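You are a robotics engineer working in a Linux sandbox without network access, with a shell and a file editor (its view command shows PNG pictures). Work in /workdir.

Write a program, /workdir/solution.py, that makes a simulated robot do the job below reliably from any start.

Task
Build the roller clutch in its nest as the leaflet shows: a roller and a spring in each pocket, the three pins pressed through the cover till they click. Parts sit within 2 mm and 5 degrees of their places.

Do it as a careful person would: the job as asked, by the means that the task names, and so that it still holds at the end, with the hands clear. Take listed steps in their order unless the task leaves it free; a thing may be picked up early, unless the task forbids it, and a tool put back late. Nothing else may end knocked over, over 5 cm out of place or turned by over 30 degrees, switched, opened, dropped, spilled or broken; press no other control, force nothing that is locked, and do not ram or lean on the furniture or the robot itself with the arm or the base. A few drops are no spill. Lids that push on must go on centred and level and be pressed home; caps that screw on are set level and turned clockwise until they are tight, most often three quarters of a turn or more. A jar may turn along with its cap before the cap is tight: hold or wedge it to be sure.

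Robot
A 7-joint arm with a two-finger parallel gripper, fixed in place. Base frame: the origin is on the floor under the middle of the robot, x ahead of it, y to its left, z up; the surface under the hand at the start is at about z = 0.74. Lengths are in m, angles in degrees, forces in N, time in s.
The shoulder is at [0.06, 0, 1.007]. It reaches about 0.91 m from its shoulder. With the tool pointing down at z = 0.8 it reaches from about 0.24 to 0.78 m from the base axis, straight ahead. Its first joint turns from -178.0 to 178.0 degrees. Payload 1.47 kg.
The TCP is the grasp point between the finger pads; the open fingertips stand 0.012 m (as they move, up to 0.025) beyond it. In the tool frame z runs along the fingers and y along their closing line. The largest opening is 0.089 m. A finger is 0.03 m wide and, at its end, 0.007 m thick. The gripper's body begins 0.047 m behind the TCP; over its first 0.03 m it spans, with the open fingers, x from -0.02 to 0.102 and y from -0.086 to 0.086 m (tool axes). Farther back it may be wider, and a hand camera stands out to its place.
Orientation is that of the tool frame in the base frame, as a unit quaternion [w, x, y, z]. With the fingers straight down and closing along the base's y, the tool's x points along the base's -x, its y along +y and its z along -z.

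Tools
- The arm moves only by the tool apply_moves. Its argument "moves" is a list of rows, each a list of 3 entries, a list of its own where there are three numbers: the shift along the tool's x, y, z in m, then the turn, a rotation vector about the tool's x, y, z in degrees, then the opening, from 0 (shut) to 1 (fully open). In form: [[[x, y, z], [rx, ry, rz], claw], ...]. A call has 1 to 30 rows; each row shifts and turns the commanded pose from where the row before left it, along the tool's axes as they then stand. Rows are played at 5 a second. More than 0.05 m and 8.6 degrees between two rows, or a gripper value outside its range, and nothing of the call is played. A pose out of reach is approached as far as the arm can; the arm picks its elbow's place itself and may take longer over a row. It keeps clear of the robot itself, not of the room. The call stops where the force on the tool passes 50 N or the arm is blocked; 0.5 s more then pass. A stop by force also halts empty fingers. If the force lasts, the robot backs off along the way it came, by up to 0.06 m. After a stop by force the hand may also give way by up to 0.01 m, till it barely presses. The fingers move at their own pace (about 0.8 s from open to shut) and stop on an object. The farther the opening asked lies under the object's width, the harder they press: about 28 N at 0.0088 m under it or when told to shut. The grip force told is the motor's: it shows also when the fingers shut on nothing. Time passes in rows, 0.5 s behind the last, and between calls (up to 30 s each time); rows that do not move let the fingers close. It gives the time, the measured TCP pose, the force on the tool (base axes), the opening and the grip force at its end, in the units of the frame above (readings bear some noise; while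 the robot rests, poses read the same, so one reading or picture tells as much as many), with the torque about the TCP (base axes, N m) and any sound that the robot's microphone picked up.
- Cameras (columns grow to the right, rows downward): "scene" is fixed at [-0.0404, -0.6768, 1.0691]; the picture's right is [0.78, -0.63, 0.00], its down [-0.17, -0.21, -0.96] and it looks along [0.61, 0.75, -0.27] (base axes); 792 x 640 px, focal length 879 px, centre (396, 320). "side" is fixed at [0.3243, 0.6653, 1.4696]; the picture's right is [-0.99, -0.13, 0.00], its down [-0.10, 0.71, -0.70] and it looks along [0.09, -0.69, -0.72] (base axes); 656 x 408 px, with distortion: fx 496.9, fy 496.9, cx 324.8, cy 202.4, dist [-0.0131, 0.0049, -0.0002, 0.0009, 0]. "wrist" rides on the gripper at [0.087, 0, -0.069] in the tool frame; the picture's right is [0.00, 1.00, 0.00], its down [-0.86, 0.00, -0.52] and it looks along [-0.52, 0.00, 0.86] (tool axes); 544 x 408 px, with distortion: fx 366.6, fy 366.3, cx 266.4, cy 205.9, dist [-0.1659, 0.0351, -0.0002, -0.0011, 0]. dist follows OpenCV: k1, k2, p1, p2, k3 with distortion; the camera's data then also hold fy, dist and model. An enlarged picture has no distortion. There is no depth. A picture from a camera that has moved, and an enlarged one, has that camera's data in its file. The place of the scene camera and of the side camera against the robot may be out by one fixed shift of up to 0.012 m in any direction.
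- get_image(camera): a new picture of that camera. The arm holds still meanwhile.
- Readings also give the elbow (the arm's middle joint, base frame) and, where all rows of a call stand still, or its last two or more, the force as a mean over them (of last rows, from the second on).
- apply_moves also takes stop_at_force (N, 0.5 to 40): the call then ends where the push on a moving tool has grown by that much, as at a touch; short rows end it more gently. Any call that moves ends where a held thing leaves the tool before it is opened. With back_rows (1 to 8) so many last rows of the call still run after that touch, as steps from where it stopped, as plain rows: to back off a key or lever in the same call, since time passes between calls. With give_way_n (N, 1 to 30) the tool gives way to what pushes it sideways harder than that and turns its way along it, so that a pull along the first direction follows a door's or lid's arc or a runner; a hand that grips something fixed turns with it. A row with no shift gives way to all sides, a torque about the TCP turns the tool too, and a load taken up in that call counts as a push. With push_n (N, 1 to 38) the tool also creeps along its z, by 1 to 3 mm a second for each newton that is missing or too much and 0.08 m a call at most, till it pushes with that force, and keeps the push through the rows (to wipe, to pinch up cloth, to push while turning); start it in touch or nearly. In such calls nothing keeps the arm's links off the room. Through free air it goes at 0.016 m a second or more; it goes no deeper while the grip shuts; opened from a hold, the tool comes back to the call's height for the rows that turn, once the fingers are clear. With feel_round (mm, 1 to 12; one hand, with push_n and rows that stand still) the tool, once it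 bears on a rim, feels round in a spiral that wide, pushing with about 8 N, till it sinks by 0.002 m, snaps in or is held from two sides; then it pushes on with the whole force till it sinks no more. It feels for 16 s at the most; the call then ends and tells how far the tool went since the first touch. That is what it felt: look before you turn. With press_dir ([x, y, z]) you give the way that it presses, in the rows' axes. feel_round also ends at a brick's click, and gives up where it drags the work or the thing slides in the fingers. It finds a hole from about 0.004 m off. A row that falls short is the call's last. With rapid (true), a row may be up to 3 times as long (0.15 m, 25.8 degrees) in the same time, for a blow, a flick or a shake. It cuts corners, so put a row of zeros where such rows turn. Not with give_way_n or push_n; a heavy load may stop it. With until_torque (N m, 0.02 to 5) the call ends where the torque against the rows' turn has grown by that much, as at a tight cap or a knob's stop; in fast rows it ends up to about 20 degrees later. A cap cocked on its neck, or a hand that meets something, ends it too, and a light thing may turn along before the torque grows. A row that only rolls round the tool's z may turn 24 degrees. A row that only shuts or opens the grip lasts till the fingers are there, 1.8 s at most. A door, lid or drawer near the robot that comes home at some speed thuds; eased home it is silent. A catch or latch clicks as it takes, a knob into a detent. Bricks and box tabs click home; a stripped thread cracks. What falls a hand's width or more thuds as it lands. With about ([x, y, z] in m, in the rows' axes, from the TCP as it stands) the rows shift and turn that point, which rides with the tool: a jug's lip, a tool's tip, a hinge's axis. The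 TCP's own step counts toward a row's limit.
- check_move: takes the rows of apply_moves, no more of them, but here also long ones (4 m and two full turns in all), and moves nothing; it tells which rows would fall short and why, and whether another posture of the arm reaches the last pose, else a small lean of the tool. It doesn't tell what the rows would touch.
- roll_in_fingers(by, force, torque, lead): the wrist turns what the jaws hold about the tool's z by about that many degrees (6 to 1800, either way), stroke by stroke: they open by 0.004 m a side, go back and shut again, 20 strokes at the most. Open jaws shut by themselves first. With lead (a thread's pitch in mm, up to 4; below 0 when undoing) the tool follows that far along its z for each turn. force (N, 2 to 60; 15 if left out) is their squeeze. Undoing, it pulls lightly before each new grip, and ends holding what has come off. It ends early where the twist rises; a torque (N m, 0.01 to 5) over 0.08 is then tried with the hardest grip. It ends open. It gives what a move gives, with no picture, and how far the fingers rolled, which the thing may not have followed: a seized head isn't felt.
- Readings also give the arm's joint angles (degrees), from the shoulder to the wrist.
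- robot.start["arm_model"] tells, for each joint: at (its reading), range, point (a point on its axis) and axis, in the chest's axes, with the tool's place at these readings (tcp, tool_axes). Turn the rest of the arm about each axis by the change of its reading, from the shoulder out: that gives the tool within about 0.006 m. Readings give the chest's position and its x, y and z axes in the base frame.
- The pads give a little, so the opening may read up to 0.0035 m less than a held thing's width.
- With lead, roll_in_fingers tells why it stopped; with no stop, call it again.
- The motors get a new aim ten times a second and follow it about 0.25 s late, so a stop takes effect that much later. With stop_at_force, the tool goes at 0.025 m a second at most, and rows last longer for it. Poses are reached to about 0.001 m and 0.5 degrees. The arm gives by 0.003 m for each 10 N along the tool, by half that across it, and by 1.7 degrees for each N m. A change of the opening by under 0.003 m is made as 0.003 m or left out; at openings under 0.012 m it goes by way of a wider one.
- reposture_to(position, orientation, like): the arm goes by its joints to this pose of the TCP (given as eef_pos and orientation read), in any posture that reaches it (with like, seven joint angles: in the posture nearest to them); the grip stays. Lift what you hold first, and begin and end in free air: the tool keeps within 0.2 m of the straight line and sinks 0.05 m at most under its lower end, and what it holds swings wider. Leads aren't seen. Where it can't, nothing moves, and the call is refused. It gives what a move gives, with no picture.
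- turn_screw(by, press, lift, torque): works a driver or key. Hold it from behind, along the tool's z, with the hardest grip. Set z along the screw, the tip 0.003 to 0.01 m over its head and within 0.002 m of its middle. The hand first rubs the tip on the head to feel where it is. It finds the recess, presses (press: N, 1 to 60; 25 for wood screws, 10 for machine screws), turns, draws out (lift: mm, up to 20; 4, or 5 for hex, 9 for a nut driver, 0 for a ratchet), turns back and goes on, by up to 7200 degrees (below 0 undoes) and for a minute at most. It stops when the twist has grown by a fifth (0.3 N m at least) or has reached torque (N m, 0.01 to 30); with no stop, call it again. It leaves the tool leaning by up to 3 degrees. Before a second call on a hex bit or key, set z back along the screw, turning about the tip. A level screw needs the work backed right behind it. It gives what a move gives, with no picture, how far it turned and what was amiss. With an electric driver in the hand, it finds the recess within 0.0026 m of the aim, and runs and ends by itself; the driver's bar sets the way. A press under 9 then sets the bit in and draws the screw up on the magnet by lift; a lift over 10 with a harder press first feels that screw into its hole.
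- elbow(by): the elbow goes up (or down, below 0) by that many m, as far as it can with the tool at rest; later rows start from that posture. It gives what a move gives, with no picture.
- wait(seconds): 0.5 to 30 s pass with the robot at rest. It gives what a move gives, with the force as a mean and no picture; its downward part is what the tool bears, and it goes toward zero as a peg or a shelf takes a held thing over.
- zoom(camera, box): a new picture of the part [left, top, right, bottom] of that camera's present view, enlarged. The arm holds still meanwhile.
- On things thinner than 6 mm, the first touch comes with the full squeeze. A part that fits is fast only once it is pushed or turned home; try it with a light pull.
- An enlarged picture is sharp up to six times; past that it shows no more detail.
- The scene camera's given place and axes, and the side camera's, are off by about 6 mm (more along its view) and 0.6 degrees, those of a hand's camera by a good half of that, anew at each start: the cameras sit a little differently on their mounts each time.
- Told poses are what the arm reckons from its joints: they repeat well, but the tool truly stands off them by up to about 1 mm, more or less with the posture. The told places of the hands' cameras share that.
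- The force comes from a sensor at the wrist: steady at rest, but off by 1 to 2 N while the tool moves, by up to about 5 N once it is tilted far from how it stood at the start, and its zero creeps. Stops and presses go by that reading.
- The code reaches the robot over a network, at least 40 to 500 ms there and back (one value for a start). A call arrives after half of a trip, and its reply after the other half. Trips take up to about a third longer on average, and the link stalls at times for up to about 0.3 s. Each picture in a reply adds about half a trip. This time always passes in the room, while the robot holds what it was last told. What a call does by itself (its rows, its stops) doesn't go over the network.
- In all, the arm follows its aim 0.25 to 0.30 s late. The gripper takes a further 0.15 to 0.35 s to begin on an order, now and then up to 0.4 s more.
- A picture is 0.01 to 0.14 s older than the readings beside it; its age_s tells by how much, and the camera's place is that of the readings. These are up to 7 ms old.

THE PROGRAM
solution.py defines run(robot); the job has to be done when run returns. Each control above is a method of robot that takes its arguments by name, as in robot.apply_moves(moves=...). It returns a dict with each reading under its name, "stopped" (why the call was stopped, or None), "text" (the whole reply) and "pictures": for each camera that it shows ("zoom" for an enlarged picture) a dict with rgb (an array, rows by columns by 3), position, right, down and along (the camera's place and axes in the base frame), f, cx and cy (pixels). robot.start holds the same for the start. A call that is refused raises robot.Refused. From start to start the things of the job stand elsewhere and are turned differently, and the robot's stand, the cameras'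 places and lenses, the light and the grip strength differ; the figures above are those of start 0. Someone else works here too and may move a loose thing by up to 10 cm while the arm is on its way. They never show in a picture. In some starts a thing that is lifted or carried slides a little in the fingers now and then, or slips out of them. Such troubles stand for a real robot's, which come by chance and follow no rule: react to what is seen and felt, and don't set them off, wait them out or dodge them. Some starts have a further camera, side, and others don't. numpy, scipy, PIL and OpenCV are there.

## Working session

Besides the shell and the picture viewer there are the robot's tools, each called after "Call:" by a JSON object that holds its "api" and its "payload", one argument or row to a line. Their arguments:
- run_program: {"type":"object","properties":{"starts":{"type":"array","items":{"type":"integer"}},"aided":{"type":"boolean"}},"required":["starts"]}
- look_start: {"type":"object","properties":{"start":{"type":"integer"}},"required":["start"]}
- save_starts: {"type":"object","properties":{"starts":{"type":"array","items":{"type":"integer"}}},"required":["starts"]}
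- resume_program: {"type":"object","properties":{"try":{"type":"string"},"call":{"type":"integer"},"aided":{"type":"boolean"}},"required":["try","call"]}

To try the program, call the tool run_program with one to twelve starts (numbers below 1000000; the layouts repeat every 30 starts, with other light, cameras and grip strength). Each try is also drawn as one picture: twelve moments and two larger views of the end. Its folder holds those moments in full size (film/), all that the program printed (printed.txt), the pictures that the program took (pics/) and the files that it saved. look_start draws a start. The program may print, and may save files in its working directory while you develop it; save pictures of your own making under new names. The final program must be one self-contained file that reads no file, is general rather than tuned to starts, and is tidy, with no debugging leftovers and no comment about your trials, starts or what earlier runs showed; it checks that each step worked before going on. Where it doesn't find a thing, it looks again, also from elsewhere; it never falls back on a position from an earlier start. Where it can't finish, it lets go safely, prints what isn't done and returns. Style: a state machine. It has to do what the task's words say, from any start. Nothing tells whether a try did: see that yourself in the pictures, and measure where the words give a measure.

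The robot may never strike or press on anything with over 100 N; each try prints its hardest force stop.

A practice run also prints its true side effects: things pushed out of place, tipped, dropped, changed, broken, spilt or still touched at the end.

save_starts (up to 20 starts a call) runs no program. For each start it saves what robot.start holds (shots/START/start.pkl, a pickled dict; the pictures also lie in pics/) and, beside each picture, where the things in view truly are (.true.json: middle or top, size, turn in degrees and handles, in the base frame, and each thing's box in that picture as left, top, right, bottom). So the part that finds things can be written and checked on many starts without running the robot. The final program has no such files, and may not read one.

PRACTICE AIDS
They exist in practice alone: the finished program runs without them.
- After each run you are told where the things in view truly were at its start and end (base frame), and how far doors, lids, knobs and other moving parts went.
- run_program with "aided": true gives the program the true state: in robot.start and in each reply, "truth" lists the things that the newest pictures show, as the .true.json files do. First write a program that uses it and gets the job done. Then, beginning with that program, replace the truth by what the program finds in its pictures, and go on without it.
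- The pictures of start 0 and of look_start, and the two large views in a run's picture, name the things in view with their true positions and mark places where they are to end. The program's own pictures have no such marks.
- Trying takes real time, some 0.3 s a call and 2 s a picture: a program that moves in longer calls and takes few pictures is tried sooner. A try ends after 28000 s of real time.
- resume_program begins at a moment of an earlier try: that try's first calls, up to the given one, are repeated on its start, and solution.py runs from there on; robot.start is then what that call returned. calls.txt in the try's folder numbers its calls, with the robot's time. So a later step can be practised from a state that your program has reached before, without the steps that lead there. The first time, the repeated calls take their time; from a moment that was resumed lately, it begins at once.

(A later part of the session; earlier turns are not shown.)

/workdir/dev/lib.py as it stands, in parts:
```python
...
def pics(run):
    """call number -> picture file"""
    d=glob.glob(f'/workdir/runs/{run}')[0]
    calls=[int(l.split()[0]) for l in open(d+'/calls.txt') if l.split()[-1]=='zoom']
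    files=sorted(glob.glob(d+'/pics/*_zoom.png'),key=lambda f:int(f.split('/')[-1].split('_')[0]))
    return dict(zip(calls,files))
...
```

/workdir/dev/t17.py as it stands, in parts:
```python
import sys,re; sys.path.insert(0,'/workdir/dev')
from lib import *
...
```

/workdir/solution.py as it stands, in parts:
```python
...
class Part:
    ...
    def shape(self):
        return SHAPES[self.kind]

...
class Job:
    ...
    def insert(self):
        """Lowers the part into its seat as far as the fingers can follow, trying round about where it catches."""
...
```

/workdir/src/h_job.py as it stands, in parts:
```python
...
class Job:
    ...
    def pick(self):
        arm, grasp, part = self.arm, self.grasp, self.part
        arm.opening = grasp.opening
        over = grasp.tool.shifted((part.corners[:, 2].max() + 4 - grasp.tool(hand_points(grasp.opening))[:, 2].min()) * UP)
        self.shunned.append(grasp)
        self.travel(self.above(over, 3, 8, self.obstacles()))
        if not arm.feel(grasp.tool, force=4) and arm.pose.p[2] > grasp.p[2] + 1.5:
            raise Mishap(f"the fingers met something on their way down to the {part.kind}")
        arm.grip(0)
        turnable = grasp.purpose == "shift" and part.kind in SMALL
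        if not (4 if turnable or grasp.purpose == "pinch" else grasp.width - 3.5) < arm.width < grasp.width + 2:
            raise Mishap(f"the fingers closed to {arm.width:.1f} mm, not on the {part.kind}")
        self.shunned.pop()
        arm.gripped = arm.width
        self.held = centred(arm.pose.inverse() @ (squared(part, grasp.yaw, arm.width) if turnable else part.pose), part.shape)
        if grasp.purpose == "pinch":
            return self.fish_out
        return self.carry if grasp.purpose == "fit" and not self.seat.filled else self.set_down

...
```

```bash
cd /workdir && cat > /tmp/p.py <<'EOF'
def sub(f,a,b):
    s=open(f).read(); assert s.count(a)==1,(f,a,s.count(a)); open(f,'w').write(s.replace(a,b))
sub('src/h_job.py','''        if not (4 if turnable or grasp.purpose == "pinch" else grasp.width - 3.5) < arm.width < grasp.width + 2:
''','''        least = 4 if turnable or grasp.purpose == "pinch" else grasp.width - 3.5
        most = 2 * part.shape.radius if part.kind == "race" and not part.upright else grasp.width
        if not least < arm.width < most + 2:
''')
EOF
python3 /tmp/p.py && ./build.sh final && python3 dev/lint.py; rm -rf src_v11; cp -r src src_v11; cp solution.py dev/final_v11.py; diff dev/final_v10.py solution.py; grep -nE "open\(|imwrite|pickle|truth|_CFG" solution.py
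```

```text
undefined {'trouble'}
unused {'__call__', '_', '__matmul__'}
attrs? set()
long []
993a994,1004
> def find_in_bore(views, kind, housing):
>     """The best match for a ring or race that has fallen into the bore and stands or leans there on its edge."""
>     shape, play = SHAPES[kind], FREE * (1, 1, 1 / 3, 1, 1, 1)
>     floor, steepest = {"ring": (PLATE_TOP, 90), "race": (POCKET_FLOOR - 4, 140)}[kind]
>     stances = [*product(range(40, steepest + 1, 10), [floor]), *product((30, 40, 50), (floor + 6, floor + 12))]
>     slid = [slide(views, shape, resting(kind, turn(z=yaw) @ turn(y=tilt), housing.p, level), 12, 1.5)
>             for yaw, (tilt, level) in product(range(0, 360, 10), stances)]
>     rough = [fit(views, shape, pose, play, 2.0)[0] for pose, _ in sorted(slid, key=lambda trial: -trial[1])[:10]]
>     return max((Part(kind, *fit(views, shape, pose, play, 0.8)) for pose in rough), key=lambda part: part.score)
> 
> 
1092c1103,1107
<     """`purpose` is "fit" (into the clutch), "shift" (to a free spot), "erect" (stand it up on one) or "drag" (into the open)."""
---
>     """A tool pose for taking hold of a part.
> 
>     `purpose` is "fit" (into the clutch), "shift" (to a free spot), "erect" (stand it up on one),
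>     "pinch" (by its faces, out of the bore) or "drag" (into the open).
>     """
1099a1115
>     roll: float = 0.0
1103c1119
<         return tool_pose(self.p, self.yaw, self.pitch)
---
>         return tool_pose(self.p, self.yaw, self.pitch, self.roll)
1296a1313,1336
> def grasp_in_bore(part, obstacles, shunned):
>     """A grasp on what sticks out of the bore of a fallen ring or race; None if the arm reaches none.
> 
>     It is pinched by its faces if it stands steeply; else a ring is taken by its wall and a race as usual.
>     """
>     axis = np.sign(part.pose.axes[2, 2]) * part.pose.axes[:, 2]
>     lean, frame = np.degrees(np.arccos(axis[2])), Pose(part.middle, turn(z=heading(axis)))
>     usual = part.kind == "race" and lean < 70 and best_grasp(part, 0, obstacles, shunned, bearing(part.middle))
>     ahead, aside, up = frame.inverse()(part.corners).T
>     tips = max(up.max() - part.shape.height - 2, HOUSING_TOP + 2 - part.middle[2])
>     between = ahead[(up > tips - 2) & (np.abs(aside) < 17.6)]
>     width, grasps = float(np.ptp(between)), []
>     for side in (-1, 1):
>         yaw = frame.yaw + 90 * side
>         twist = abs(wrap(yaw - bearing(part.middle))) / 180
>         by_faces = frame((between.min() + width / 2, 0, tips + fingertip(width)))
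>         grasps.append(Grasp("pinch", by_faces, yaw, 0.0, width, twist + 50 - lean, width + 10))
>         for roll in lean - vec(0, 5, 10) if part.kind == "ring" else ():
>             by_wall = frame(turn(y=lean) @ (-16.5, 0, -0.3) + turn(y=roll) @ UP * fingertip(15))
>             grasps.append(Grasp("erect", by_wall, yaw, 0.0, 15.0, twist + (lean - roll) / 2 + lean - 50, 28, side * roll))
>     reachable = [grasp for grasp in grasps if max(strain(grasp.tool), strain(grasp.tool.shifted(40 * UP))) < np.inf]
>     return usual or min(reachable, key=lambda grasp: grasp.cost, default=None)
> 
> 
1671,1676c1711,1723
<         """Looks for a part that has come down on the clutch itself."""
<         if not all(seat.filled for seat in self.seats_of(self.seat.kind)):
<             views = [self.look_down(twist, pitch, 190) for twist, pitch in ((70, 0), (0, 19), (-70, 0))]
<             stray = find_on_housing(views, self.seat.kind, self.bench, self.built())
<             if stray.score > 0.4:
<                 self.parts.append(stray)
---
>         """Looks for a part that has come down on the clutch itself, or stands askew in its bore."""
>         kind = self.seat.kind
>         if all(seat.filled for seat in self.seats_of(kind)):
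>             return self.choose
>         views = [self.look_down(twist, pitch, 190) for twist, pitch in ((70, 0), (0, 19), (-70, 0))]
>         stray = find_on_housing(views, kind, self.bench, self.built())
>         fallen = find_in_bore(views, kind, self.housing) if kind in ("ring", "race") else None
>         if fallen and fallen.score > max(stray.score, 0.39) and self.approaches < self.MOST_APPROACHES:
>             self.approaches += 1
>             self.part, self.grasp = fallen, grasp_in_bore(fallen, self.obstacles(), self.shunned)
>             self.parts.append(fallen)
>             return self.pick if self.grasp else self.choose
>         self.parts += [stray] * int(stray.score > 0.4)
1753c1800,1802
<         if not (4 if turnable else grasp.width - 3.5) < arm.width < grasp.width + 2:
---
>         least = 4 if turnable or grasp.purpose == "pinch" else grasp.width - 3.5
>         most = 2 * part.shape.radius if part.kind == "race" and not part.upright else grasp.width
>         if not least < arm.width < most + 2:
1757a1807,1808
>         if grasp.purpose == "pinch":
>             return self.fish_out
1758a1810,1827
> 
>     def fish_out(self):
>         """Lifts the pinched part, which comes to hang between the pads, and stands it on a free spot; a ring is tipped over."""
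>         arm, part = self.arm, self.part
>         arm.gripped = part.shape.height
>         hanging = turn(x=-90 * np.sign(self.held.axes[1, 2]))
>         self.held = centred(Pose((0, 0, self.held(part.shape.middle)[2] + 3), hanging), part.shape)
>         goal = free_spot(part, self.held, 0, 0, self.bench, self.obstacles(), self.vacated) or self.grasp.tool
>         self.travel(goal.shifted(10 * UP))
>         arm.feel(goal.shifted(-30 * UP), force=2)
>         part.pose = arm.pose @ self.held
>         part.pose.p[2] -= part.level
>         self.let_go(2)
>         if part.kind == "ring":
>             aside = arm.aim @ Pose((0, 28, -6))
>             arm.feel(aside, force=6, stride=4)
>             part.pose = Pose(aside.p * (1, 1, 0))
>         return self.choose
```

Call:
{"api": "run_program", "payload": {
  "starts": [1013,1014,1015,1016,1017,1018,1019,1020,1021,1022,1023,1024]
}}

```text
start 1013: the program ran to its end; ended at 1048 s after 695 calls; force stops 0; side effects: none; picture: runs/039_start1013/film.png
truly, at the start (base frame, m): clutch roller middle [0.435, 0.049, 0.749], turned -121.0 degrees; accordion spring middle [0.484, 0.137, 0.749], turned 70.0 degrees; clutch roller middle [0.448, 0.239, 0.749], turned 109.0 degrees; accordion spring middle [0.602, 0.439, 0.749], turned 81.0 degrees; clutch roller middle [0.709, 0.396, 0.749], turned -45.0 degrees; accordion spring middle [0.485, 0.244, 0.749], turned 125.0 degrees; clutch roller middle [0.722, 0.227, 0.749], turned -8.0 degrees; accordion spring middle [0.407, 0.444, 0.749], turned 8.0 degrees; clutch roller middle [0.435, 0.273, 0.749], turned -105.0 degrees; accordion spring middle [0.691, 0.128, 0.749], turned -133.0 degrees; clutch roller middle [0.688, 0.014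, 0.749], turned 40.0 degrees; accordion spring middle [0.654, 0.219, 0.749], turned -84.0 degrees; bronze thrust ring middle [0.431, -0.033, 0.744], turned 81.0 degrees; inner race middle [0.433, -0.311, 0.757], turned -20.0 degrees; clutch cover middle [0.575, -0.058, 0.748], turned -26.0 degrees; locking pin middle [0.472, -0.171, 0.752], turned 48.0 degrees
truly, at the end (base frame, m): clutch roller middle [0.594, 0.135, 0.773], turned -112.0 degrees; accordion spring middle [0.58, 0.089, 0.773], turned 90.0 degrees; clutch roller middle [0.542, 0.134, 0.773], turned 50.0 degrees; accordion spring middle [0.547, 0.095, 0.773], turned 32.0 degrees; clutch roller middle [0.568, 0.15, 0.773], turned -24.0 degrees; accordion spring middle [0.6, 0.114, 0.773], turned 150.0 degrees; clutch roller middle [0.595, 0.104, 0.773], turned -116.0 degrees; accordion spring middle [0.536, 0.125, 0.773], turned -30.0 degrees; clutch roller middle [0.568, 0.089, 0.773], turned -48.0 degrees; accordion spring middle [0.557, 0.151, 0.773], turned -90.0 degrees; clutch roller middle [0.542, 0.105, 0.773], turned 70.0 degrees; bronze thrust ring middle [0.568, 0.12, 0.76], turned 104.0 degrees; inner race middle [0.568, 0.119, 0.781], turned -45.0 degrees; clutch cover middle [0.568, 0.12, 0.793], turned 30.0 degrees; locking pin middle [0.584, 0.159, 0.787], turned 136.0 degrees; locking pin middle [0.594, 0.087, 0.787], turned -102.0 degrees
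carry: the part slipped out of the fingers
approach: the roller is not where it was seen
The clutch is built.

start 1014: the program ran to its end; ended at 1042 s after 646 calls; force stops 0; side effects: none; picture: runs/039_start1014/film.png
truly, at the start (base frame, m): clutch roller middle [0.731, 0.094, 0.749], turned 73.0 degrees; accordion spring middle [0.614, 0.104, 0.749], turned -53.0 degrees; clutch roller middle [0.633, -0.341, 0.749], turned 84.0 degrees; accordion spring middle [0.693, -0.341, 0.749], turned 94.0 degrees; clutch roller middle [0.519, 0.065, 0.749], turned -73.0 degrees; accordion spring middle [0.472, -0.153, 0.749], turned 37.0 degrees; clutch roller middle [0.41, 0.114, 0.749], turned 83.0 degrees; accordion spring middle [0.612, -0.13, 0.749], turned 119.0 degrees; clutch roller middle [0.719, -0.061, 0.749], turned 140.0 degrees; accordion spring middle [0.693, -0.157, 0.749], turned 95.0 degrees; clutch roller middle [0.711, -0.309, 0.749], turned 92.0 degrees; accordion spring middle [0.337, -0.045, 0.749], turned -42.0 degrees; bronze thrust ring middle [0.403, -0.327, 0.744], turned 28.0 degrees; inner race middle [0.444, -0.556, 0.757], turned 176.0 degrees; clutch cover middle [0.534, -0.392, 0.748], turned 79.0 degrees; locking pin middle [0.45, -0.5, 0.752], turned -8.0 degrees
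truly, at the end (base frame, m): clutch roller middle [0.541, -0.215, 0.773], turned -55.0 degrees; accordion spring middle [0.547, -0.255, 0.773], turned -152.0 degrees; clutch roller middle [0.594, -0.215, 0.773], turned -48.0 degrees; accordion spring middle [0.579, -0.261, 0.773], turned -91.0 degrees; clutch roller middle [0.568, -0.2, 0.773], turned -30.0 degrees; accordion spring middle [0.589, -0.206, 0.773], turned -150.0 degrees; clutch roller middle [0.594, -0.246, 0.773], turned -170.0 degrees; accordion spring middle [0.536, -0.225, 0.773], turned 150.0 degrees; clutch roller middle [0.542, -0.245, 0.773], turned -177.0 degrees; accordion spring middle [0.6, -0.236, 0.773], turned -30.0 degrees; bronze thrust ring middle [0.568, -0.23, 0.76], turned 44.0 degrees; inner race middle [0.568, -0.23, 0.781], turned -148.0 degrees; clutch cover middle [0.568, -0.23, 0.793], turned 150.0 degrees; locking pin middle [0.526, -0.236, 0.787], turned 50.0 degrees; locking pin middle [0.584, -0.191, 0.787], turned -121.0 degrees; locking pin middle [0.594, -0.263, 0.786], turned 19.0 degrees
The clutch is built.

start 1015: the program ran to its end; ended at 1438 s after 813 calls; force stops 0; side effects: none; picture: runs/039_start1015/film.png
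truly, at the start (base frame, m): clutch roller middle [0.715, 0.099, 0.749], turned -157.0 degrees; accordion spring middle [0.673, 0.291, 0.749], turned -64.0 degrees; clutch roller middle [0.468, 0.151, 0.749], turned 16.0 degrees; accordion spring middle [0.692, 0.195, 0.749], turned 89.0 degrees; clutch roller middle [0.667, -0.042, 0.749], turned 149.0 degrees; accordion spring middle [0.68, 0.222, 0.749], turned 7.0 degrees; clutch roller middle [0.677, 0.053, 0.749], turned -156.0 degrees; accordion spring middle [0.679, 0.128, 0.749], turned -125.0 degrees; clutch roller middle [0.717, 0.368, 0.749], turned 132.0 degrees; accordion spring middle [0.495, 0.193, 0.749], turned 162.0 degrees; clutch roller middle [0.686, -0.163, 0.749], turned 179.0 degrees; accordion spring middle [0.364, 0.117, 0.749], turned 133.0 degrees; bronze thrust ring middle [0.725, -0.22, 0.744], turned -55.0 degrees; inner race middle [0.384, -0.016, 0.757], turned -26.0 degrees; clutch cover middle [0.532, -0.093, 0.748], turned 96.0 degrees; locking pin middle [0.614, -0.069, 0.752], turned -110.0 degrees
truly, at the end (base frame, m): clutch roller middle [0.594, 0.055, 0.773], turned 105.0 degrees; accordion spring middle [0.536, 0.075, 0.773], turned 152.0 degrees; clutch roller middle [0.541, 0.055, 0.773], turned 32.0 degrees; accordion spring middle [0.579, 0.04, 0.773], turned 88.0 degrees; clutch roller middle [0.594, 0.085, 0.773], turned 153.0 degrees; accordion spring middle [0.547, 0.045, 0.773], turned 30.0 degrees; clutch roller middle [0.568, 0.039, 0.773], turned -72.0 degrees; accordion spring middle [0.557, 0.101, 0.773], turned 90.0 degrees; clutch roller middle [0.568, 0.1, 0.773], turned -31.0 degrees; accordion spring middle [0.6, 0.064, 0.773], turned 149.0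 degrees; clutch roller middle [0.542, 0.085, 0.773], turned 157.0 degrees; accordion spring middle [0.589, 0.094, 0.773], turned -149.0 degrees; bronze thrust ring middle [0.568, 0.07, 0.76], turned -86.0 degrees; inner race middle [0.568, 0.07, 0.781], turned -9.0 degrees; clutch cover middle [0.568, 0.07, 0.793], turned 150.0 degrees; locking pin middle [0.584, 0.109, 0.787], turned -32.0 degrees
carry: the part slipped out of the fingers
approach: the race is not where it was seen
set_down: the part slipped out of the fingers
carry: the part slipped out of the fingers
The clutch is built.

start 1016: the program ran to its end; ended at 920 s after 573 calls; force stops 0; side effects: none; picture: runs/039_start1016/film.png
truly, at the start (base frame, m): clutch roller middle [0.758, 0.315, 0.749], turned 9.0 degrees; accordion spring middle [0.442, 0.131, 0.749], turned -173.0 degrees; clutch roller middle [0.721, 0.15, 0.749], turned -65.0 degrees; accordion spring middle [0.741, 0.234, 0.749], turned 25.0 degrees; clutch roller middle [0.764, 0.428, 0.749], turned -113.0 degrees; accordion spring middle [0.734, 0.062, 0.749], turned -36.0 degrees; clutch roller middle [0.467, 0.097, 0.749], turned -41.0 degrees; accordion spring middle [0.424, 0.346, 0.749], turned 61.0 degrees; clutch roller middle [0.558, 0.019, 0.749], turned -79.0 degrees; accordion spring middle [0.76, 0.131, 0.749], turned -148.0 degrees; clutch roller middle [0.504, 0.101, 0.749], turned -144.0 degrees; accordion spring middle [0.482, 0.207, 0.749], turned 0.0 degrees; bronze thrust ring middle [0.475, -0.169, 0.744], turned -115.0 degrees; inner race middle [0.748, -0.122, 0.757], turned -174.0 degrees; clutch cover middle [0.398, -0.043, 0.748], turned 97.0 degrees; locking pin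 middle [0.485, -0.272, 0.752], turned 166.0 degrees
truly, at the end (base frame, m): clutch roller middle [0.592, 0.135, 0.773], turned -53.0 degrees; accordion spring middle [0.597, 0.095, 0.773], turned -150.0 degrees; clutch roller middle [0.645, 0.105, 0.773], turned -151.0 degrees; accordion spring middle [0.629, 0.089, 0.773], turned 92.0 degrees; clutch roller middle [0.619, 0.151, 0.773], turned -92.0 degrees; accordion spring middle [0.639, 0.145, 0.773], turned 30.0 degrees; clutch roller middle [0.592, 0.105, 0.773], turned -23.0 degrees; accordion spring middle [0.586, 0.125, 0.773], turned -30.0 degrees; clutch roller middle [0.618, 0.089, 0.773], turned 9.0 degrees; accordion spring middle [0.607, 0.15, 0.773], turned -90.0 degrees; clutch roller middle [0.644, 0.135, 0.773], turned -131.0 degrees; accordion spring middle [0.65, 0.115, 0.773], turned -29.0 degrees; bronze thrust ring middle [0.618, 0.12, 0.76], turned -81.0 degrees; inner race middle [0.618, 0.119, 0.781], turned -161.0 degrees; clutch cover middle [0.618, 0.12, 0.793], turned 150.0 degrees; locking pin middle [0.576, 0.114, 0.787], turned -155.0 degrees
The clutch is built.

start 1017: the program ran to its end; ended at 726 s after 507 calls; force stops 0; side effects: none; picture: runs/039_start1017/film.png
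truly, at the start (base frame, m): clutch roller middle [0.675, 0.228, 0.749], turned 129.0 degrees; accordion spring middle [0.357, 0.144, 0.749], turned -56.0 degrees; clutch roller middle [0.45, 0.263, 0.749], turned 1.0 degrees; accordion spring middle [0.73, 0.092, 0.749], turned 104.0 degrees; clutch roller middle [0.653, 0.338, 0.749], turned 143.0 degrees; accordion spring middle [0.684, 0.09, 0.749], turned 53.0 degrees; clutch roller middle [0.554, -0.152, 0.749], turned 85.0 degrees; accordion spring middle [0.541, 0.318, 0.749], turned -46.0 degrees; clutch roller middle [0.417, -0.012, 0.749], turned -113.0 degrees; accordion spring middle [0.667, 0.154, 0.749], turned 88.0 degrees; clutch roller middle [0.368, 0.053, 0.749], turned 141.0 degrees; accordion spring middle [0.738, -0.07, 0.749], turned -86.0 degrees; bronze thrust ring middle [0.705, -0.332, 0.744], turned 100.0 degrees; inner race middle [0.679, -0.015, 0.757], turned 161.0 degrees; clutch cover middle [0.643, -0.167, 0.748], turned 13.0 degrees; locking pin middle [0.524, -0.064, 0.752], turned -100.0 degrees
truly, at the end (base frame, m): clutch roller middle [0.568, -0.011, 0.773], turned -149.0 degrees; accordion spring middle [0.536, 0.026, 0.773], turned -30.0 degrees; clutch roller middle [0.542, 0.005, 0.773], turned 2.0 degrees; accordion spring middle [0.579, -0.011, 0.773], turned -88.0 degrees; clutch roller middle [0.542, 0.035, 0.773], turned 85.0 degrees; accordion spring middle [0.589, 0.045, 0.773], turned 30.0 degrees; clutch roller middle [0.594, 0.004, 0.773], turned 67.0 degrees; accordion spring middle [0.547, -0.005, 0.773], turned 30.0 degrees; clutch roller middle [0.594, 0.035, 0.773], turned -86.0 degrees; accordion spring middle [0.6, 0.014, 0.773], turned -31.0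 degrees; clutch roller middle [0.568, 0.051, 0.773], turned 42.0 degrees; accordion spring middle [0.558, 0.05, 0.773], turned -92.0 degrees; bronze thrust ring middle [0.568, 0.02, 0.76], turned 133.0 degrees; inner race middle [0.569, 0.02, 0.781], turned 164.0 degrees; clutch cover middle [0.569, 0.02, 0.793], turned 30.0 degrees; locking pin middle [0.594, -0.013, 0.786], turned -142.0 degrees
The clutch is built.

start 1018: the program ran to its end; ended at 1259 s after 943 calls; force stops 0; side effects: none; picture: runs/039_start1018/film.png
truly, at the start (base frame, m): clutch roller middle [0.5, 0.189, 0.749], turned 16.0 degrees; accordion spring middle [0.385, 0.264, 0.749], turned 32.0 degrees; clutch roller middle [0.638, 0.014, 0.749], turned 69.0 degrees; accordion spring middle [0.415, 0.23, 0.749], turned 75.0 degrees; clutch roller middle [0.617, -0.072, 0.749], turned -64.0 degrees; accordion spring middle [0.422, 0.348, 0.749], turned -1.0 degrees; clutch roller middle [0.75, 0.365, 0.749], turned -49.0 degrees; accordion spring middle [0.726, 0.205, 0.749], turned -140.0 degrees; clutch roller middle [0.475, 0.34, 0.749], turned -170.0 degrees; accordion spring middle [0.783, 0.433, 0.749], turned -52.0 degrees; clutch roller middle [0.707, -0.001, 0.749], turned -54.0 degrees; accordion spring middle [0.546, 0.458, 0.749], turned 76.0 degrees; bronze thrust ring middle [0.738, -0.102, 0.744], turned 149.0 degrees; inner race middle [0.637, -0.319, 0.757], turned -27.0 degrees; clutch cover middle [0.781, -0.219, 0.748], turned 149.0 degrees; locking pin middle [0.609, -0.038, 0.752], turned -21.0 degrees
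truly, at the end (base frame, m): clutch roller middle [0.644, 0.135, 0.773], turned 7.0 degrees; accordion spring middle [0.629, 0.089, 0.773], turned 90.0 degrees; clutch roller middle [0.644, 0.105, 0.773], turned 37.0 degrees; accordion spring middle [0.65, 0.114, 0.773], turned -31.0 degrees; clutch roller middle [0.618, 0.15, 0.773], turned 53.0 degrees; accordion spring middle [0.597, 0.095, 0.773], turned 30.0 degrees; clutch roller middle [0.592, 0.105, 0.773], turned -90.0 degrees; accordion spring middle [0.608, 0.15, 0.773], turned -90.0 degrees; clutch roller middle [0.592, 0.136, 0.773], turned 120.0 degrees; accordion spring middle [0.639, 0.145, 0.773], turned -149.0 degrees; clutch roller middle [0.618, 0.089, 0.773], turned 33.0 degrees; accordion spring middle [0.586, 0.126, 0.773], turned -30.0 degrees; bronze thrust ring middle [0.618, 0.12, 0.76], turned 171.0 degrees; inner race middle [0.619, 0.12, 0.781], turned 15.0 degrees; clutch cover middle [0.618, 0.12, 0.793], turned 150.0 degrees; locking pin middle [0.644, 0.087, 0.787], turned -73.0 degrees
approach: the roller is not where it was seen
carry: the part slipped out of the fingers
pick: the fingers met something on their way down to the spring
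carry: the part slipped out of the fingers
The clutch is built.

start 1019: the program ran to its end; ended at 1108 s after 818 calls; force stops 0; side effects: none; picture: runs/039_start1019/film.png
truly, at the start (base frame, m): clutch roller middle [0.498, 0.424, 0.749], turned -166.0 degrees; accordion spring middle [0.748, 0.283, 0.749], turned -7.0 degrees; clutch roller middle [0.689, -0.022, 0.749], turned 125.0 degrees; accordion spring middle [0.715, 0.174, 0.749], turned -159.0 degrees; clutch roller middle [0.391, 0.203, 0.749], turned 74.0 degrees; accordion spring middle [0.483, 0.082, 0.749], turned 84.0 degrees; clutch roller middle [0.38, 0.259, 0.749], turned -117.0 degrees; accordion spring middle [0.729, 0.437, 0.749], turned -28.0 degrees; clutch roller middle [0.478, -0.011, 0.749], turned 138.0 degrees; accordion spring middle [0.649, 0.041, 0.749], turned -92.0 degrees; clutch roller middle [0.695, 0.03, 0.749], turned 24.0 degrees; accordion spring middle [0.567, 0.22, 0.749], turned -10.0 degrees; bronze thrust ring middle [0.428, 0.133, 0.744], turned 21.0 degrees; inner race middle [0.474, -0.087, 0.757], turned -28.0 degrees; clutch cover middle [0.584, -0.051, 0.748], turned 99.0 degrees; locking pin middle [0.724, 0.113, 0.752], turned -16.0 degrees
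truly, at the end (base frame, m): clutch roller middle [0.542, 0.136, 0.773], turned 127.0 degrees; accordion spring middle [0.536, 0.126, 0.773], turned -28.0 degrees; clutch roller middle [0.568, 0.15, 0.773], turned -153.0 degrees; accordion spring middle [0.547, 0.095, 0.773], turned -150.0 degrees; clutch roller middle [0.541, 0.104, 0.773], turned -51.0 degrees; accordion spring middle [0.579, 0.089, 0.773], turned 92.0 degrees; clutch roller middle [0.594, 0.106, 0.773], turned 38.0 degrees; accordion spring middle [0.557, 0.15, 0.773], turned -89.0 degrees; clutch roller middle [0.594, 0.135, 0.773], turned 172.0 degrees; accordion spring middle [0.589, 0.145, 0.773], turned -151.0 degrees; clutch roller middle [0.568, 0.09, 0.773], turned 107.0 degrees; accordion spring middle [0.6, 0.114, 0.773], turned -30.0 degrees; bronze thrust ring middle [0.568, 0.12, 0.76], turned 15.0 degrees; inner race middle [0.568, 0.12, 0.781], turned -5.0 degrees; clutch cover middle [0.568, 0.12, 0.793], turned 150.0 degrees; locking pin middle [0.526, 0.114, 0.787], turned -77.0 degrees
carry: the part slipped out of the fingers
carry: the part slipped out of the fingers
The clutch is built.

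start 1020: the program ran to its end; ended at 856 s after 538 calls; force stops 0; side effects: none; picture: runs/039_start1020/film.png
truly, at the start (base frame, m): clutch roller middle [0.317, 0.222, 0.749], turned -149.0 degrees; accordion spring middle [0.376, 0.159, 0.749], turned 69.0 degrees; clutch roller middle [0.413, -0.085, 0.749], turned -8.0 degrees; accordion spring middle [0.438, 0.256, 0.749], turned 114.0 degrees; clutch roller middle [0.704, -0.021, 0.749], turned -51.0 degrees; accordion spring middle [0.446, 0.115, 0.749], turned -172.0 degrees; clutch roller middle [0.433, 0.01, 0.749], turned 178.0 degrees; accordion spring middle [0.373, 0.315, 0.749], turned -97.0 degrees; clutch roller middle [0.417, -0.019, 0.749], turned -21.0 degrees; accordion spring middle [0.395, 0.021, 0.749], turned -19.0 degrees; clutch roller middle [0.697, 0.079, 0.749], turned 12.0 degrees; accordion spring middle [0.661, -0.02, 0.745], turned -173.0 degrees; bronze thrust ring middle [0.715, 0.169, 0.744], turned -180.0 degrees; inner race middle [0.394, 0.075, 0.757], turned 84.0 degrees; clutch cover middle [0.355, -0.223, 0.748], turned -12.0 degrees; locking pin middle [0.502, -0.225, 0.752], turned 108.0 degrees
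truly, at the end (base frame, m): clutch roller middle [0.594, 0.035, 0.773], turned -157.0 degrees; accordion spring middle [0.579, -0.011, 0.773], turned 90.0 degrees; clutch roller middle [0.593, 0.004, 0.773], turned -31.0 degrees; accordion spring middle [0.601, 0.014, 0.773], turned -30.0 degrees; clutch roller middle [0.541, 0.034, 0.773], turned -81.0 degrees; accordion spring middle [0.536, 0.025, 0.773], turned 150.0 degrees; clutch roller middle [0.568, 0.05, 0.773], turned 171.0 degrees; accordion spring middle [0.589, 0.045, 0.773], turned -149.0 degrees; clutch roller middle [0.569, -0.01, 0.773], turned 72.0 degrees; accordion spring middle [0.547, -0.005, 0.773], turned 32.0 degrees; clutch roller middle [0.542, 0.004, 0.773], turned 29.0 degrees; accordion spring middle [0.557, 0.05, 0.773], turned 90.0 degrees; bronze thrust ring middle [0.568, 0.02, 0.76], turned 124.0 degrees; inner race middle [0.568, 0.019, 0.781], turned 77.0 degrees; clutch cover middle [0.568, 0.019, 0.793], turned 30.0 degrees; locking pin middle [0.584, 0.059, 0.787], turned -154.0 degrees
The clutch is built.

start 1021: the program ran to its end; ended at 932 s after 649 calls; force stops 0; side effects: none; picture: runs/039_start1021/film.png
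truly, at the start (base frame, m): clutch roller middle [0.406, 0.254, 0.749], turned 108.0 degrees; accordion spring middle [0.475, 0.301, 0.749], turned -85.0 degrees; clutch roller middle [0.7, 0.258, 0.746], turned 41.0 degrees; accordion spring middle [0.438, 0.454, 0.749], turned 30.0 degrees; clutch roller middle [0.616, 0.015, 0.749], turned 126.0 degrees; accordion spring middle [0.776, 0.285, 0.749], turned 45.0 degrees; clutch roller middle [0.446, 0.223, 0.749], turned 169.0 degrees; accordion spring middle [0.65, 0.17, 0.749], turned -12.0 degrees; clutch roller middle [0.477, 0.222, 0.749], turned -18.0 degrees; accordion spring middle [0.457, 0.405, 0.749], turned -127.0 degrees; clutch roller middle [0.349, 0.249, 0.749], turned -166.0 degrees; accordion spring middle [0.408, 0.308, 0.749], turned 148.0 degrees; bronze thrust ring middle [0.684, 0.294, 0.744], turned -168.0 degrees; inner race middle [0.459, -0.007, 0.757], turned 65.0 degrees; clutch cover middle [0.4, 0.107, 0.748], turned -28.0 degrees; locking pin middle [0.621, -0.075, 0.752], turned -145.0 degrees
truly, at the end (base frame, m): clutch roller middle [0.542, 0.135, 0.773], turned 39.0 degrees; accordion spring middle [0.6, 0.114, 0.773], turned 149.0 degrees; clutch roller middle [0.594, 0.135, 0.773], turned -154.0 degrees; accordion spring middle [0.589, 0.145, 0.773], turned 30.0 degrees; clutch roller middle [0.594, 0.105, 0.773], turned 151.0 degrees; accordion spring middle [0.557, 0.151, 0.773], turned 90.0 degrees; clutch roller middle [0.542, 0.105, 0.773], turned 171.0 degrees; clutch roller middle [0.568, 0.089, 0.773], turned 44.0 degrees; accordion spring middle [0.536, 0.125, 0.773], turned 150.0 degrees; clutch roller middle [0.568, 0.15, 0.773], turned -109.0 degrees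; accordion spring middle [0.579, 0.089, 0.773], turned -91.0 degrees; bronze thrust ring middle [0.569, 0.119, 0.76], turned 86.0 degrees; inner race middle [0.568, 0.12, 0.781], turned 78.0 degrees; clutch cover middle [0.568, 0.12, 0.793], turned -90.0 degrees; locking pin middle [0.594, 0.087, 0.786], turned -156.0 degrees; locking pin middle [0.584, 0.159, 0.787], turned 115.0 degrees
The clutch is built.

start 1022: the program ran to its end; ended at 1450 s after 1053 calls; force stops 0; side effects: none; picture: runs/039_start1022/film.png
truly, at the start (base frame, m): clutch roller middle [0.598, 0.052, 0.749], turned -180.0 degrees; accordion spring middle [0.568, 0.27, 0.749], turned 19.0 degrees; clutch roller middle [0.739, 0.286, 0.749], turned 175.0 degrees; accordion spring middle [0.691, 0.296, 0.749], turned -21.0 degrees; clutch roller middle [0.483, 0.057, 0.749], turned -32.0 degrees; accordion spring middle [0.438, 0.377, 0.749], turned -34.0 degrees; clutch roller middle [0.302, 0.281, 0.749], turned 1.0 degrees; accordion spring middle [0.653, 0.299, 0.745], turned -2.0 degrees; clutch roller middle [0.556, 0.03, 0.749], turned 107.0 degrees; accordion spring middle [0.729, 0.228, 0.749], turned -101.0 degrees; clutch roller middle [0.393, 0.307, 0.749], turned -169.0 degrees; accordion spring middle [0.419, 0.255, 0.749], turned -157.0 degrees; bronze thrust ring middle [0.73, 0.019, 0.744], turned 95.0 degrees; inner race middle [0.504, -0.097, 0.757], turned 14.0 degrees; clutch cover middle [0.483, -0.257, 0.748], turned 9.0 degrees; locking pin middle [0.594, -0.098, 0.752], turned 12.0 degrees
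truly, at the end (base frame, m): clutch roller middle [0.594, 0.154, 0.773], turned 141.0 degrees; accordion spring middle [0.547, 0.144, 0.773], turned 30.0 degrees; clutch roller middle [0.542, 0.184, 0.773], turned 132.0 degrees; accordion spring middle [0.536, 0.176, 0.773], turned -29.0 degrees; clutch roller middle [0.569, 0.139, 0.773], turned 53.0 degrees; accordion spring middle [0.579, 0.139, 0.773], turned 92.0 degrees; clutch roller middle [0.594, 0.184, 0.773], turned 23.0 degrees; accordion spring middle [0.59, 0.194, 0.773], turned 29.0 degrees; clutch roller middle [0.541, 0.154, 0.773], turned 133.0 degrees; accordion spring middle [0.6, 0.164, 0.773], turned -30.0 degrees; clutch roller middle [0.569, 0.2, 0.773], turned -117.0 degrees; accordion spring middle [0.557, 0.201, 0.773], turned -90.0 degrees; bronze thrust ring middle [0.569, 0.17, 0.76], turned -17.0 degrees; inner race middle [0.568, 0.169, 0.781], turned 43.0 degrees; clutch cover middle [0.568, 0.169, 0.793], turned 30.0 degrees; locking pin middle [0.594, 0.137, 0.786], turned -122.0 degrees
carry: the part slipped out of the fingers
carry: the part slipped out of the fingers
set_down: the part slipped out of the fingers
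carry: the part slipped out of the fingers
set_down: the part slipped out of the fingers
The clutch is built.

start 1023: the program ran to its end; ended at 976 s after 556 calls; force stops 0; side effects: none; picture: runs/039_start1023/film.png
truly, at the start (base frame, m): clutch roller middle [0.505, 0.038, 0.749], turned -41.0 degrees; accordion spring middle [0.538, 0.22, 0.749], turned -30.0 degrees; clutch roller middle [0.691, 0.209, 0.749], turned -141.0 degrees; accordion spring middle [0.675, 0.097, 0.749], turned 131.0 degrees; clutch roller middle [0.704, 0.333, 0.749], turned -166.0 degrees; accordion spring middle [0.318, 0.307, 0.749], turned -92.0 degrees; clutch roller middle [0.369, 0.227, 0.749], turned -79.0 degrees; accordion spring middle [0.739, 0.29, 0.749], turned 150.0 degrees; clutch roller middle [0.723, 0.237, 0.749], turned -133.0 degrees; accordion spring middle [0.414, 0.248, 0.749], turned 163.0 degrees; clutch roller middle [0.468, 0.005, 0.749], turned -156.0 degrees; accordion spring middle [0.667, 0.158, 0.749], turned 160.0 degrees; bronze thrust ring middle [0.423, -0.132, 0.744], turned -49.0 degrees; inner race middle [0.408, 0.117, 0.757], turned 76.0 degrees; clutch cover middle [0.643, -0.046, 0.748], turned 0.0 degrees; locking pin middle [0.505, 0.002, 0.752], turned 0.0 degrees
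truly, at the end (base frame, m): clutch roller middle [0.594, 0.134, 0.773], turned -46.0 degrees; accordion spring middle [0.589, 0.145, 0.773], turned 29.0 degrees; clutch roller middle [0.542, 0.135, 0.773], turned 170.0 degrees; accordion spring middle [0.579, 0.089, 0.773], turned -90.0 degrees; clutch roller middle [0.541, 0.104, 0.773], turned -172.0 degrees; accordion spring middle [0.557, 0.15, 0.773], turned -89.0 degrees; clutch roller middle [0.568, 0.15, 0.773], turned -29.0 degrees; accordion spring middle [0.599, 0.113, 0.773], turned 149.0 degrees; clutch roller middle [0.568, 0.09, 0.773], turned -108.0 degrees; accordion spring middle [0.536, 0.126, 0.773], turned 152.0 degrees; clutch roller middle [0.594, 0.104, 0.773], turned 71.0 degrees; accordion spring middle [0.547, 0.095, 0.773], turned -151.0 degrees; bronze thrust ring middle [0.568, 0.12, 0.76], turned -16.0 degrees; inner race middle [0.568, 0.12, 0.781], turned 70.0 degrees; clutch cover middle [0.568, 0.12, 0.793], turned 30.0 degrees; locking pin middle [0.594, 0.087, 0.786], turned -42.0 degrees
The clutch is built.

start 1024: the program ran to its end; ended at 924 s after 622 calls; force stops 0; side effects: none; picture: runs/039_start1024/film.png
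truly, at the start (base frame, m): clutch roller middle [0.661, 0.273, 0.749], turned 1.0 degrees; accordion spring middle [0.676, 0.373, 0.749], turned 168.0 degrees; clutch roller middle [0.393, 0.366, 0.749], turned 83.0 degrees; accordion spring middle [0.459, 0.352, 0.749], turned 157.0 degrees; clutch roller middle [0.719, 0.223, 0.749], turned 40.0 degrees; accordion spring middle [0.425, 0.253, 0.749], turned 46.0 degrees; clutch roller middle [0.433, 0.017, 0.749], turned 105.0 degrees; accordion spring middle [0.679, 0.473, 0.749], turned -27.0 degrees; clutch roller middle [0.413, 0.084, 0.749], turned -149.0 degrees; accordion spring middle [0.495, 0.426, 0.749], turned 33.0 degrees; clutch roller middle [0.614, 0.482, 0.749], turned -52.0 degrees; accordion spring middle [0.648, 0.314, 0.749], turned 138.0 degrees; bronze thrust ring middle [0.754, -0.158, 0.744], turned 149.0 degrees; inner race middle [0.508, -0.228, 0.757], turned -127.0 degrees; clutch cover middle [0.621, 0.006, 0.748], turned -73.0 degrees; locking pin middle [0.549, -0.09, 0.752], turned -106.0 degrees
truly, at the end (base frame, m): clutch roller middle [0.568, 0.139, 0.773], turned 67.0 degrees; accordion spring middle [0.579, 0.139, 0.773], turned -90.0 degrees; clutch roller middle [0.594, 0.155, 0.773], turned 9.0 degrees; accordion spring middle [0.536, 0.176, 0.773], turned 152.0 degrees; clutch roller middle [0.542, 0.185, 0.773], turned -70.0 degrees; accordion spring middle [0.558, 0.2, 0.773], turned 90.0 degrees; clutch roller middle [0.568, 0.2, 0.773], turned -174.0 degrees; accordion spring middle [0.547, 0.145, 0.773], turned -150.0 degrees; clutch roller middle [0.594, 0.185, 0.773], turned -132.0 degrees; accordion spring middle [0.589, 0.195, 0.773], turned 30.0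 degrees; clutch roller middle [0.542, 0.155, 0.773], turned -50.0 degrees; accordion spring middle [0.6, 0.164, 0.773], turned 148.0 degrees; bronze thrust ring middle [0.568, 0.17, 0.76], turned -172.0 degrees; inner race middle [0.568, 0.17, 0.781], turned -78.0 degrees; clutch cover middle [0.569, 0.17, 0.793], turned -90.0 degrees; locking pin middle [0.526, 0.164, 0.787], turned -89.0 degrees
approach: the roller is not where it was seen
The clutch is built.
```

```bash
cd /workdir; cat dev/ends.py; python3 dev/ends.py 039; cp pics/a.png pics/ends39.png; ls runs/039_start1013 runs/039_start1013/pics | head -30; head -c 1500 runs/039_start1013/printed.txt; tail -5 runs/039_start1013/calls.txt
```

```text
import sys,glob,cv2,numpy as np,os
ims=[]
for d in sorted(glob.glob(f'/workdir/runs/{sys.argv[1]}_*')):
    f=sorted(glob.glob(d+'/pics/*_zoom.png'),key=lambda f:int(f.split('/')[-1].split('_')[0]))
    # last picture, and the last one from above before the cover goes on
    im=cv2.resize(cv2.imread(f[-1]),(440,330)); cv2.putText(im,d.split('start')[1],(5,25),0,0.9,(0,255,255),2); ims.append(im)
while len(ims)%4: ims.append(ims[0]*0)
cv2.imwrite('/workdir/pics/a.png',np.vstack([np.hstack(ims[i:i+4]) for i in range(0,len(ims),4)]))
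runs/039_start1013:
calls.txt
film
film.png
pics
printed.txt
solution.py

runs/039_start1013/pics:
000_scene.json
000_scene.png
000_side.json
000_side.png
000_wrist.json
000_wrist.png
002_zoom.json
002_zoom.png
003_zoom.json
003_zoom.png
004_zoom.json
004_zoom.png
007_zoom.json
007_zoom.png
009_zoom.json
009_zoom.png
011_zoom.json
011_zoom.png
014_zoom.json
014_zoom.png
016_zoom.json
carry: the part slipped out of the fingers
approach: the roller is not where it was seen
The clutch is built.
691 1043.7 s apply_moves
692 1044.8 s apply_moves
693 1046.3 s apply_moves
694 1046.5 s zoom
695 1048.2 s apply_moves
```

View /workdir/pics/ends39.png

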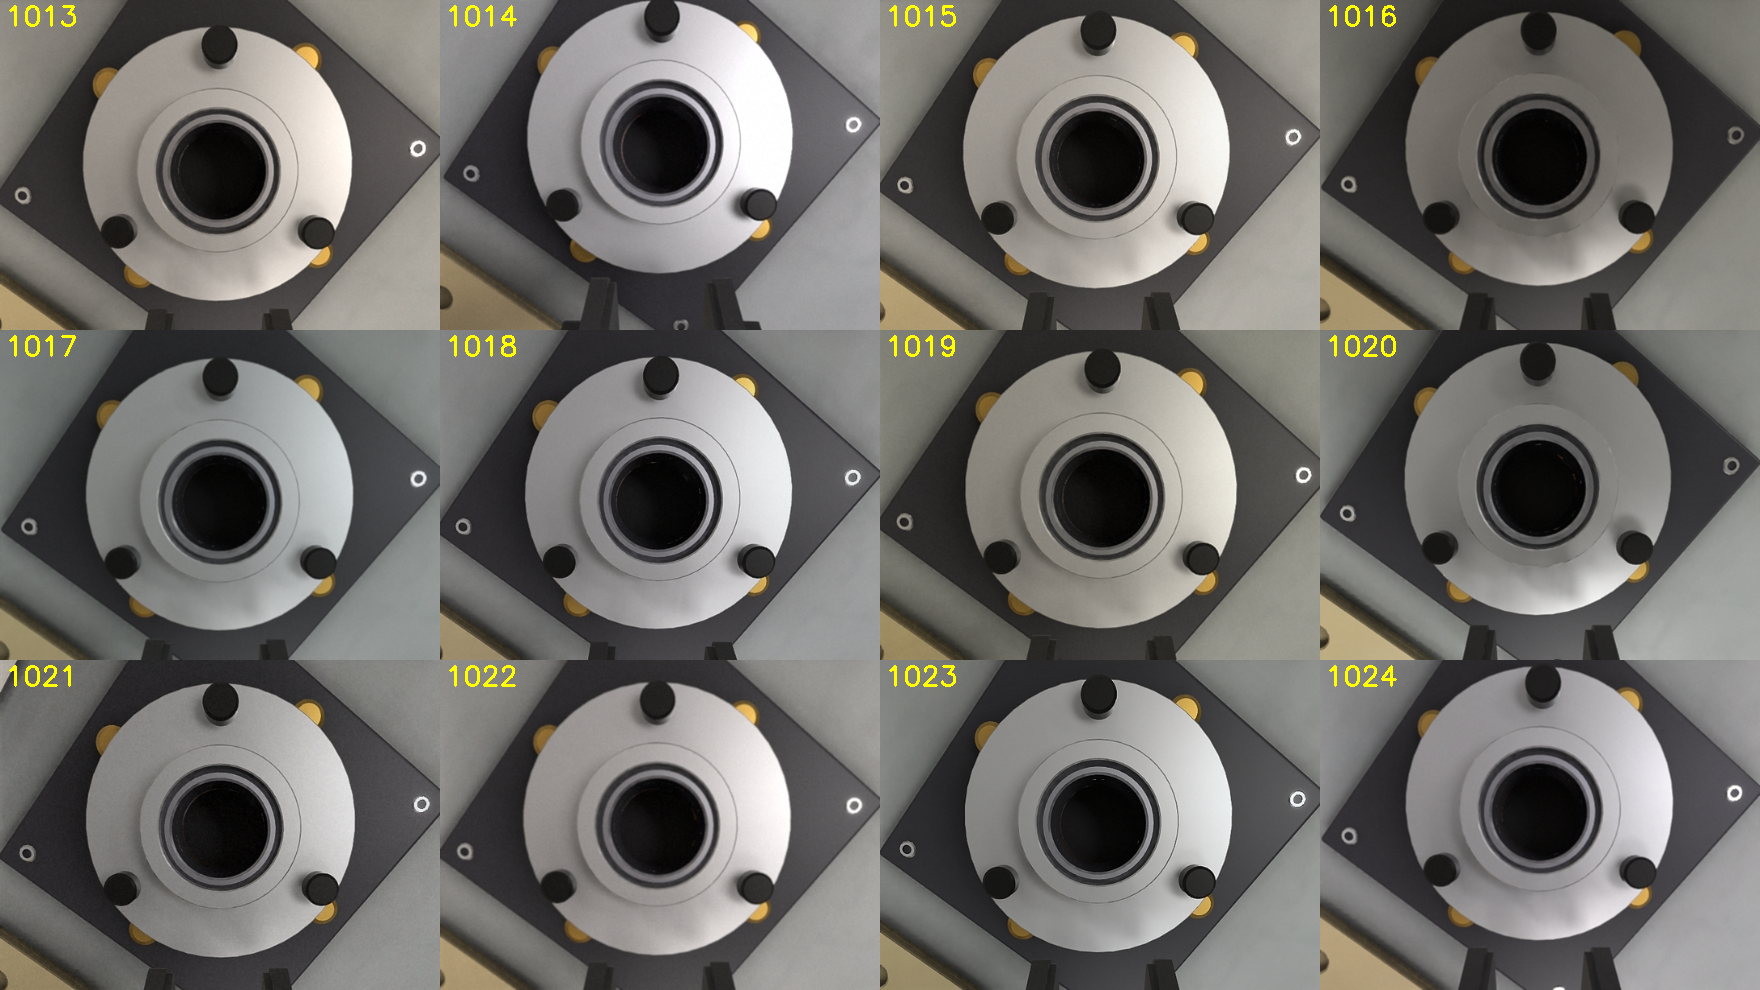

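```bash
cd /workdir && cat > dev/precover.py <<'EOF'
import sys,glob; sys.path.insert(0,'/workdir/dev')
from lib import *
ims=[]
for d in sorted(glob.glob(f'/workdir/runs/{sys.argv[1]}_*')):
    P=pics(d.split('/')[-1]); ks=sorted(P)
    first=[k for k in ks if k-1 not in P and all(k+i in P for i in range(13))][-1]
    im=cv2.imread(P[first]); h,w=im.shape[:2]
    im=cv2.resize(im[:,(w-h)//2:(w+h)//2],(440,440)); cv2.putText(im,d.split('start')[1],(5,25),0,0.9,(0,255,255),2); ims.append(im)
cv2.imwrite('/workdir/pics/pre39.png',np.vstack([np.hstack(ims[i:i+4]) for i in range(0,len(ims),4)]))
EOF
python3 dev/precover.py 039; cmp solution.py runs/039_start1024/solution.py && cmp solution.py dev/final_v11.py && echo same; cat runs/039_*/printed.txt | sort | uniq -c; grep -c slipped runs/039_*/printed.txt
```

```text
same
     12 The clutch is built.
      1 approach: the race is not where it was seen
      3 approach: the roller is not where it was seen
     10 carry: the part slipped out of the fingers
      1 pick: the fingers met something on their way down to the spring
      3 set_down: the part slipped out of the fingers
runs/039_start1013/printed.txt:1
runs/039_start1014/printed.txt:0
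runs/039_start1015/printed.txt:3
runs/039_start1016/printed.txt:0
runs/039_start1017/printed.txt:0
runs/039_start1018/printed.txt:2
runs/039_start1019/printed.txt:2
runs/039_start1020/printed.txt:0
runs/039_start1021/printed.txt:0
runs/039_start1022/printed.txt:5
runs/039_start1023/printed.txt:0
runs/039_start1024/printed.txt:0
```

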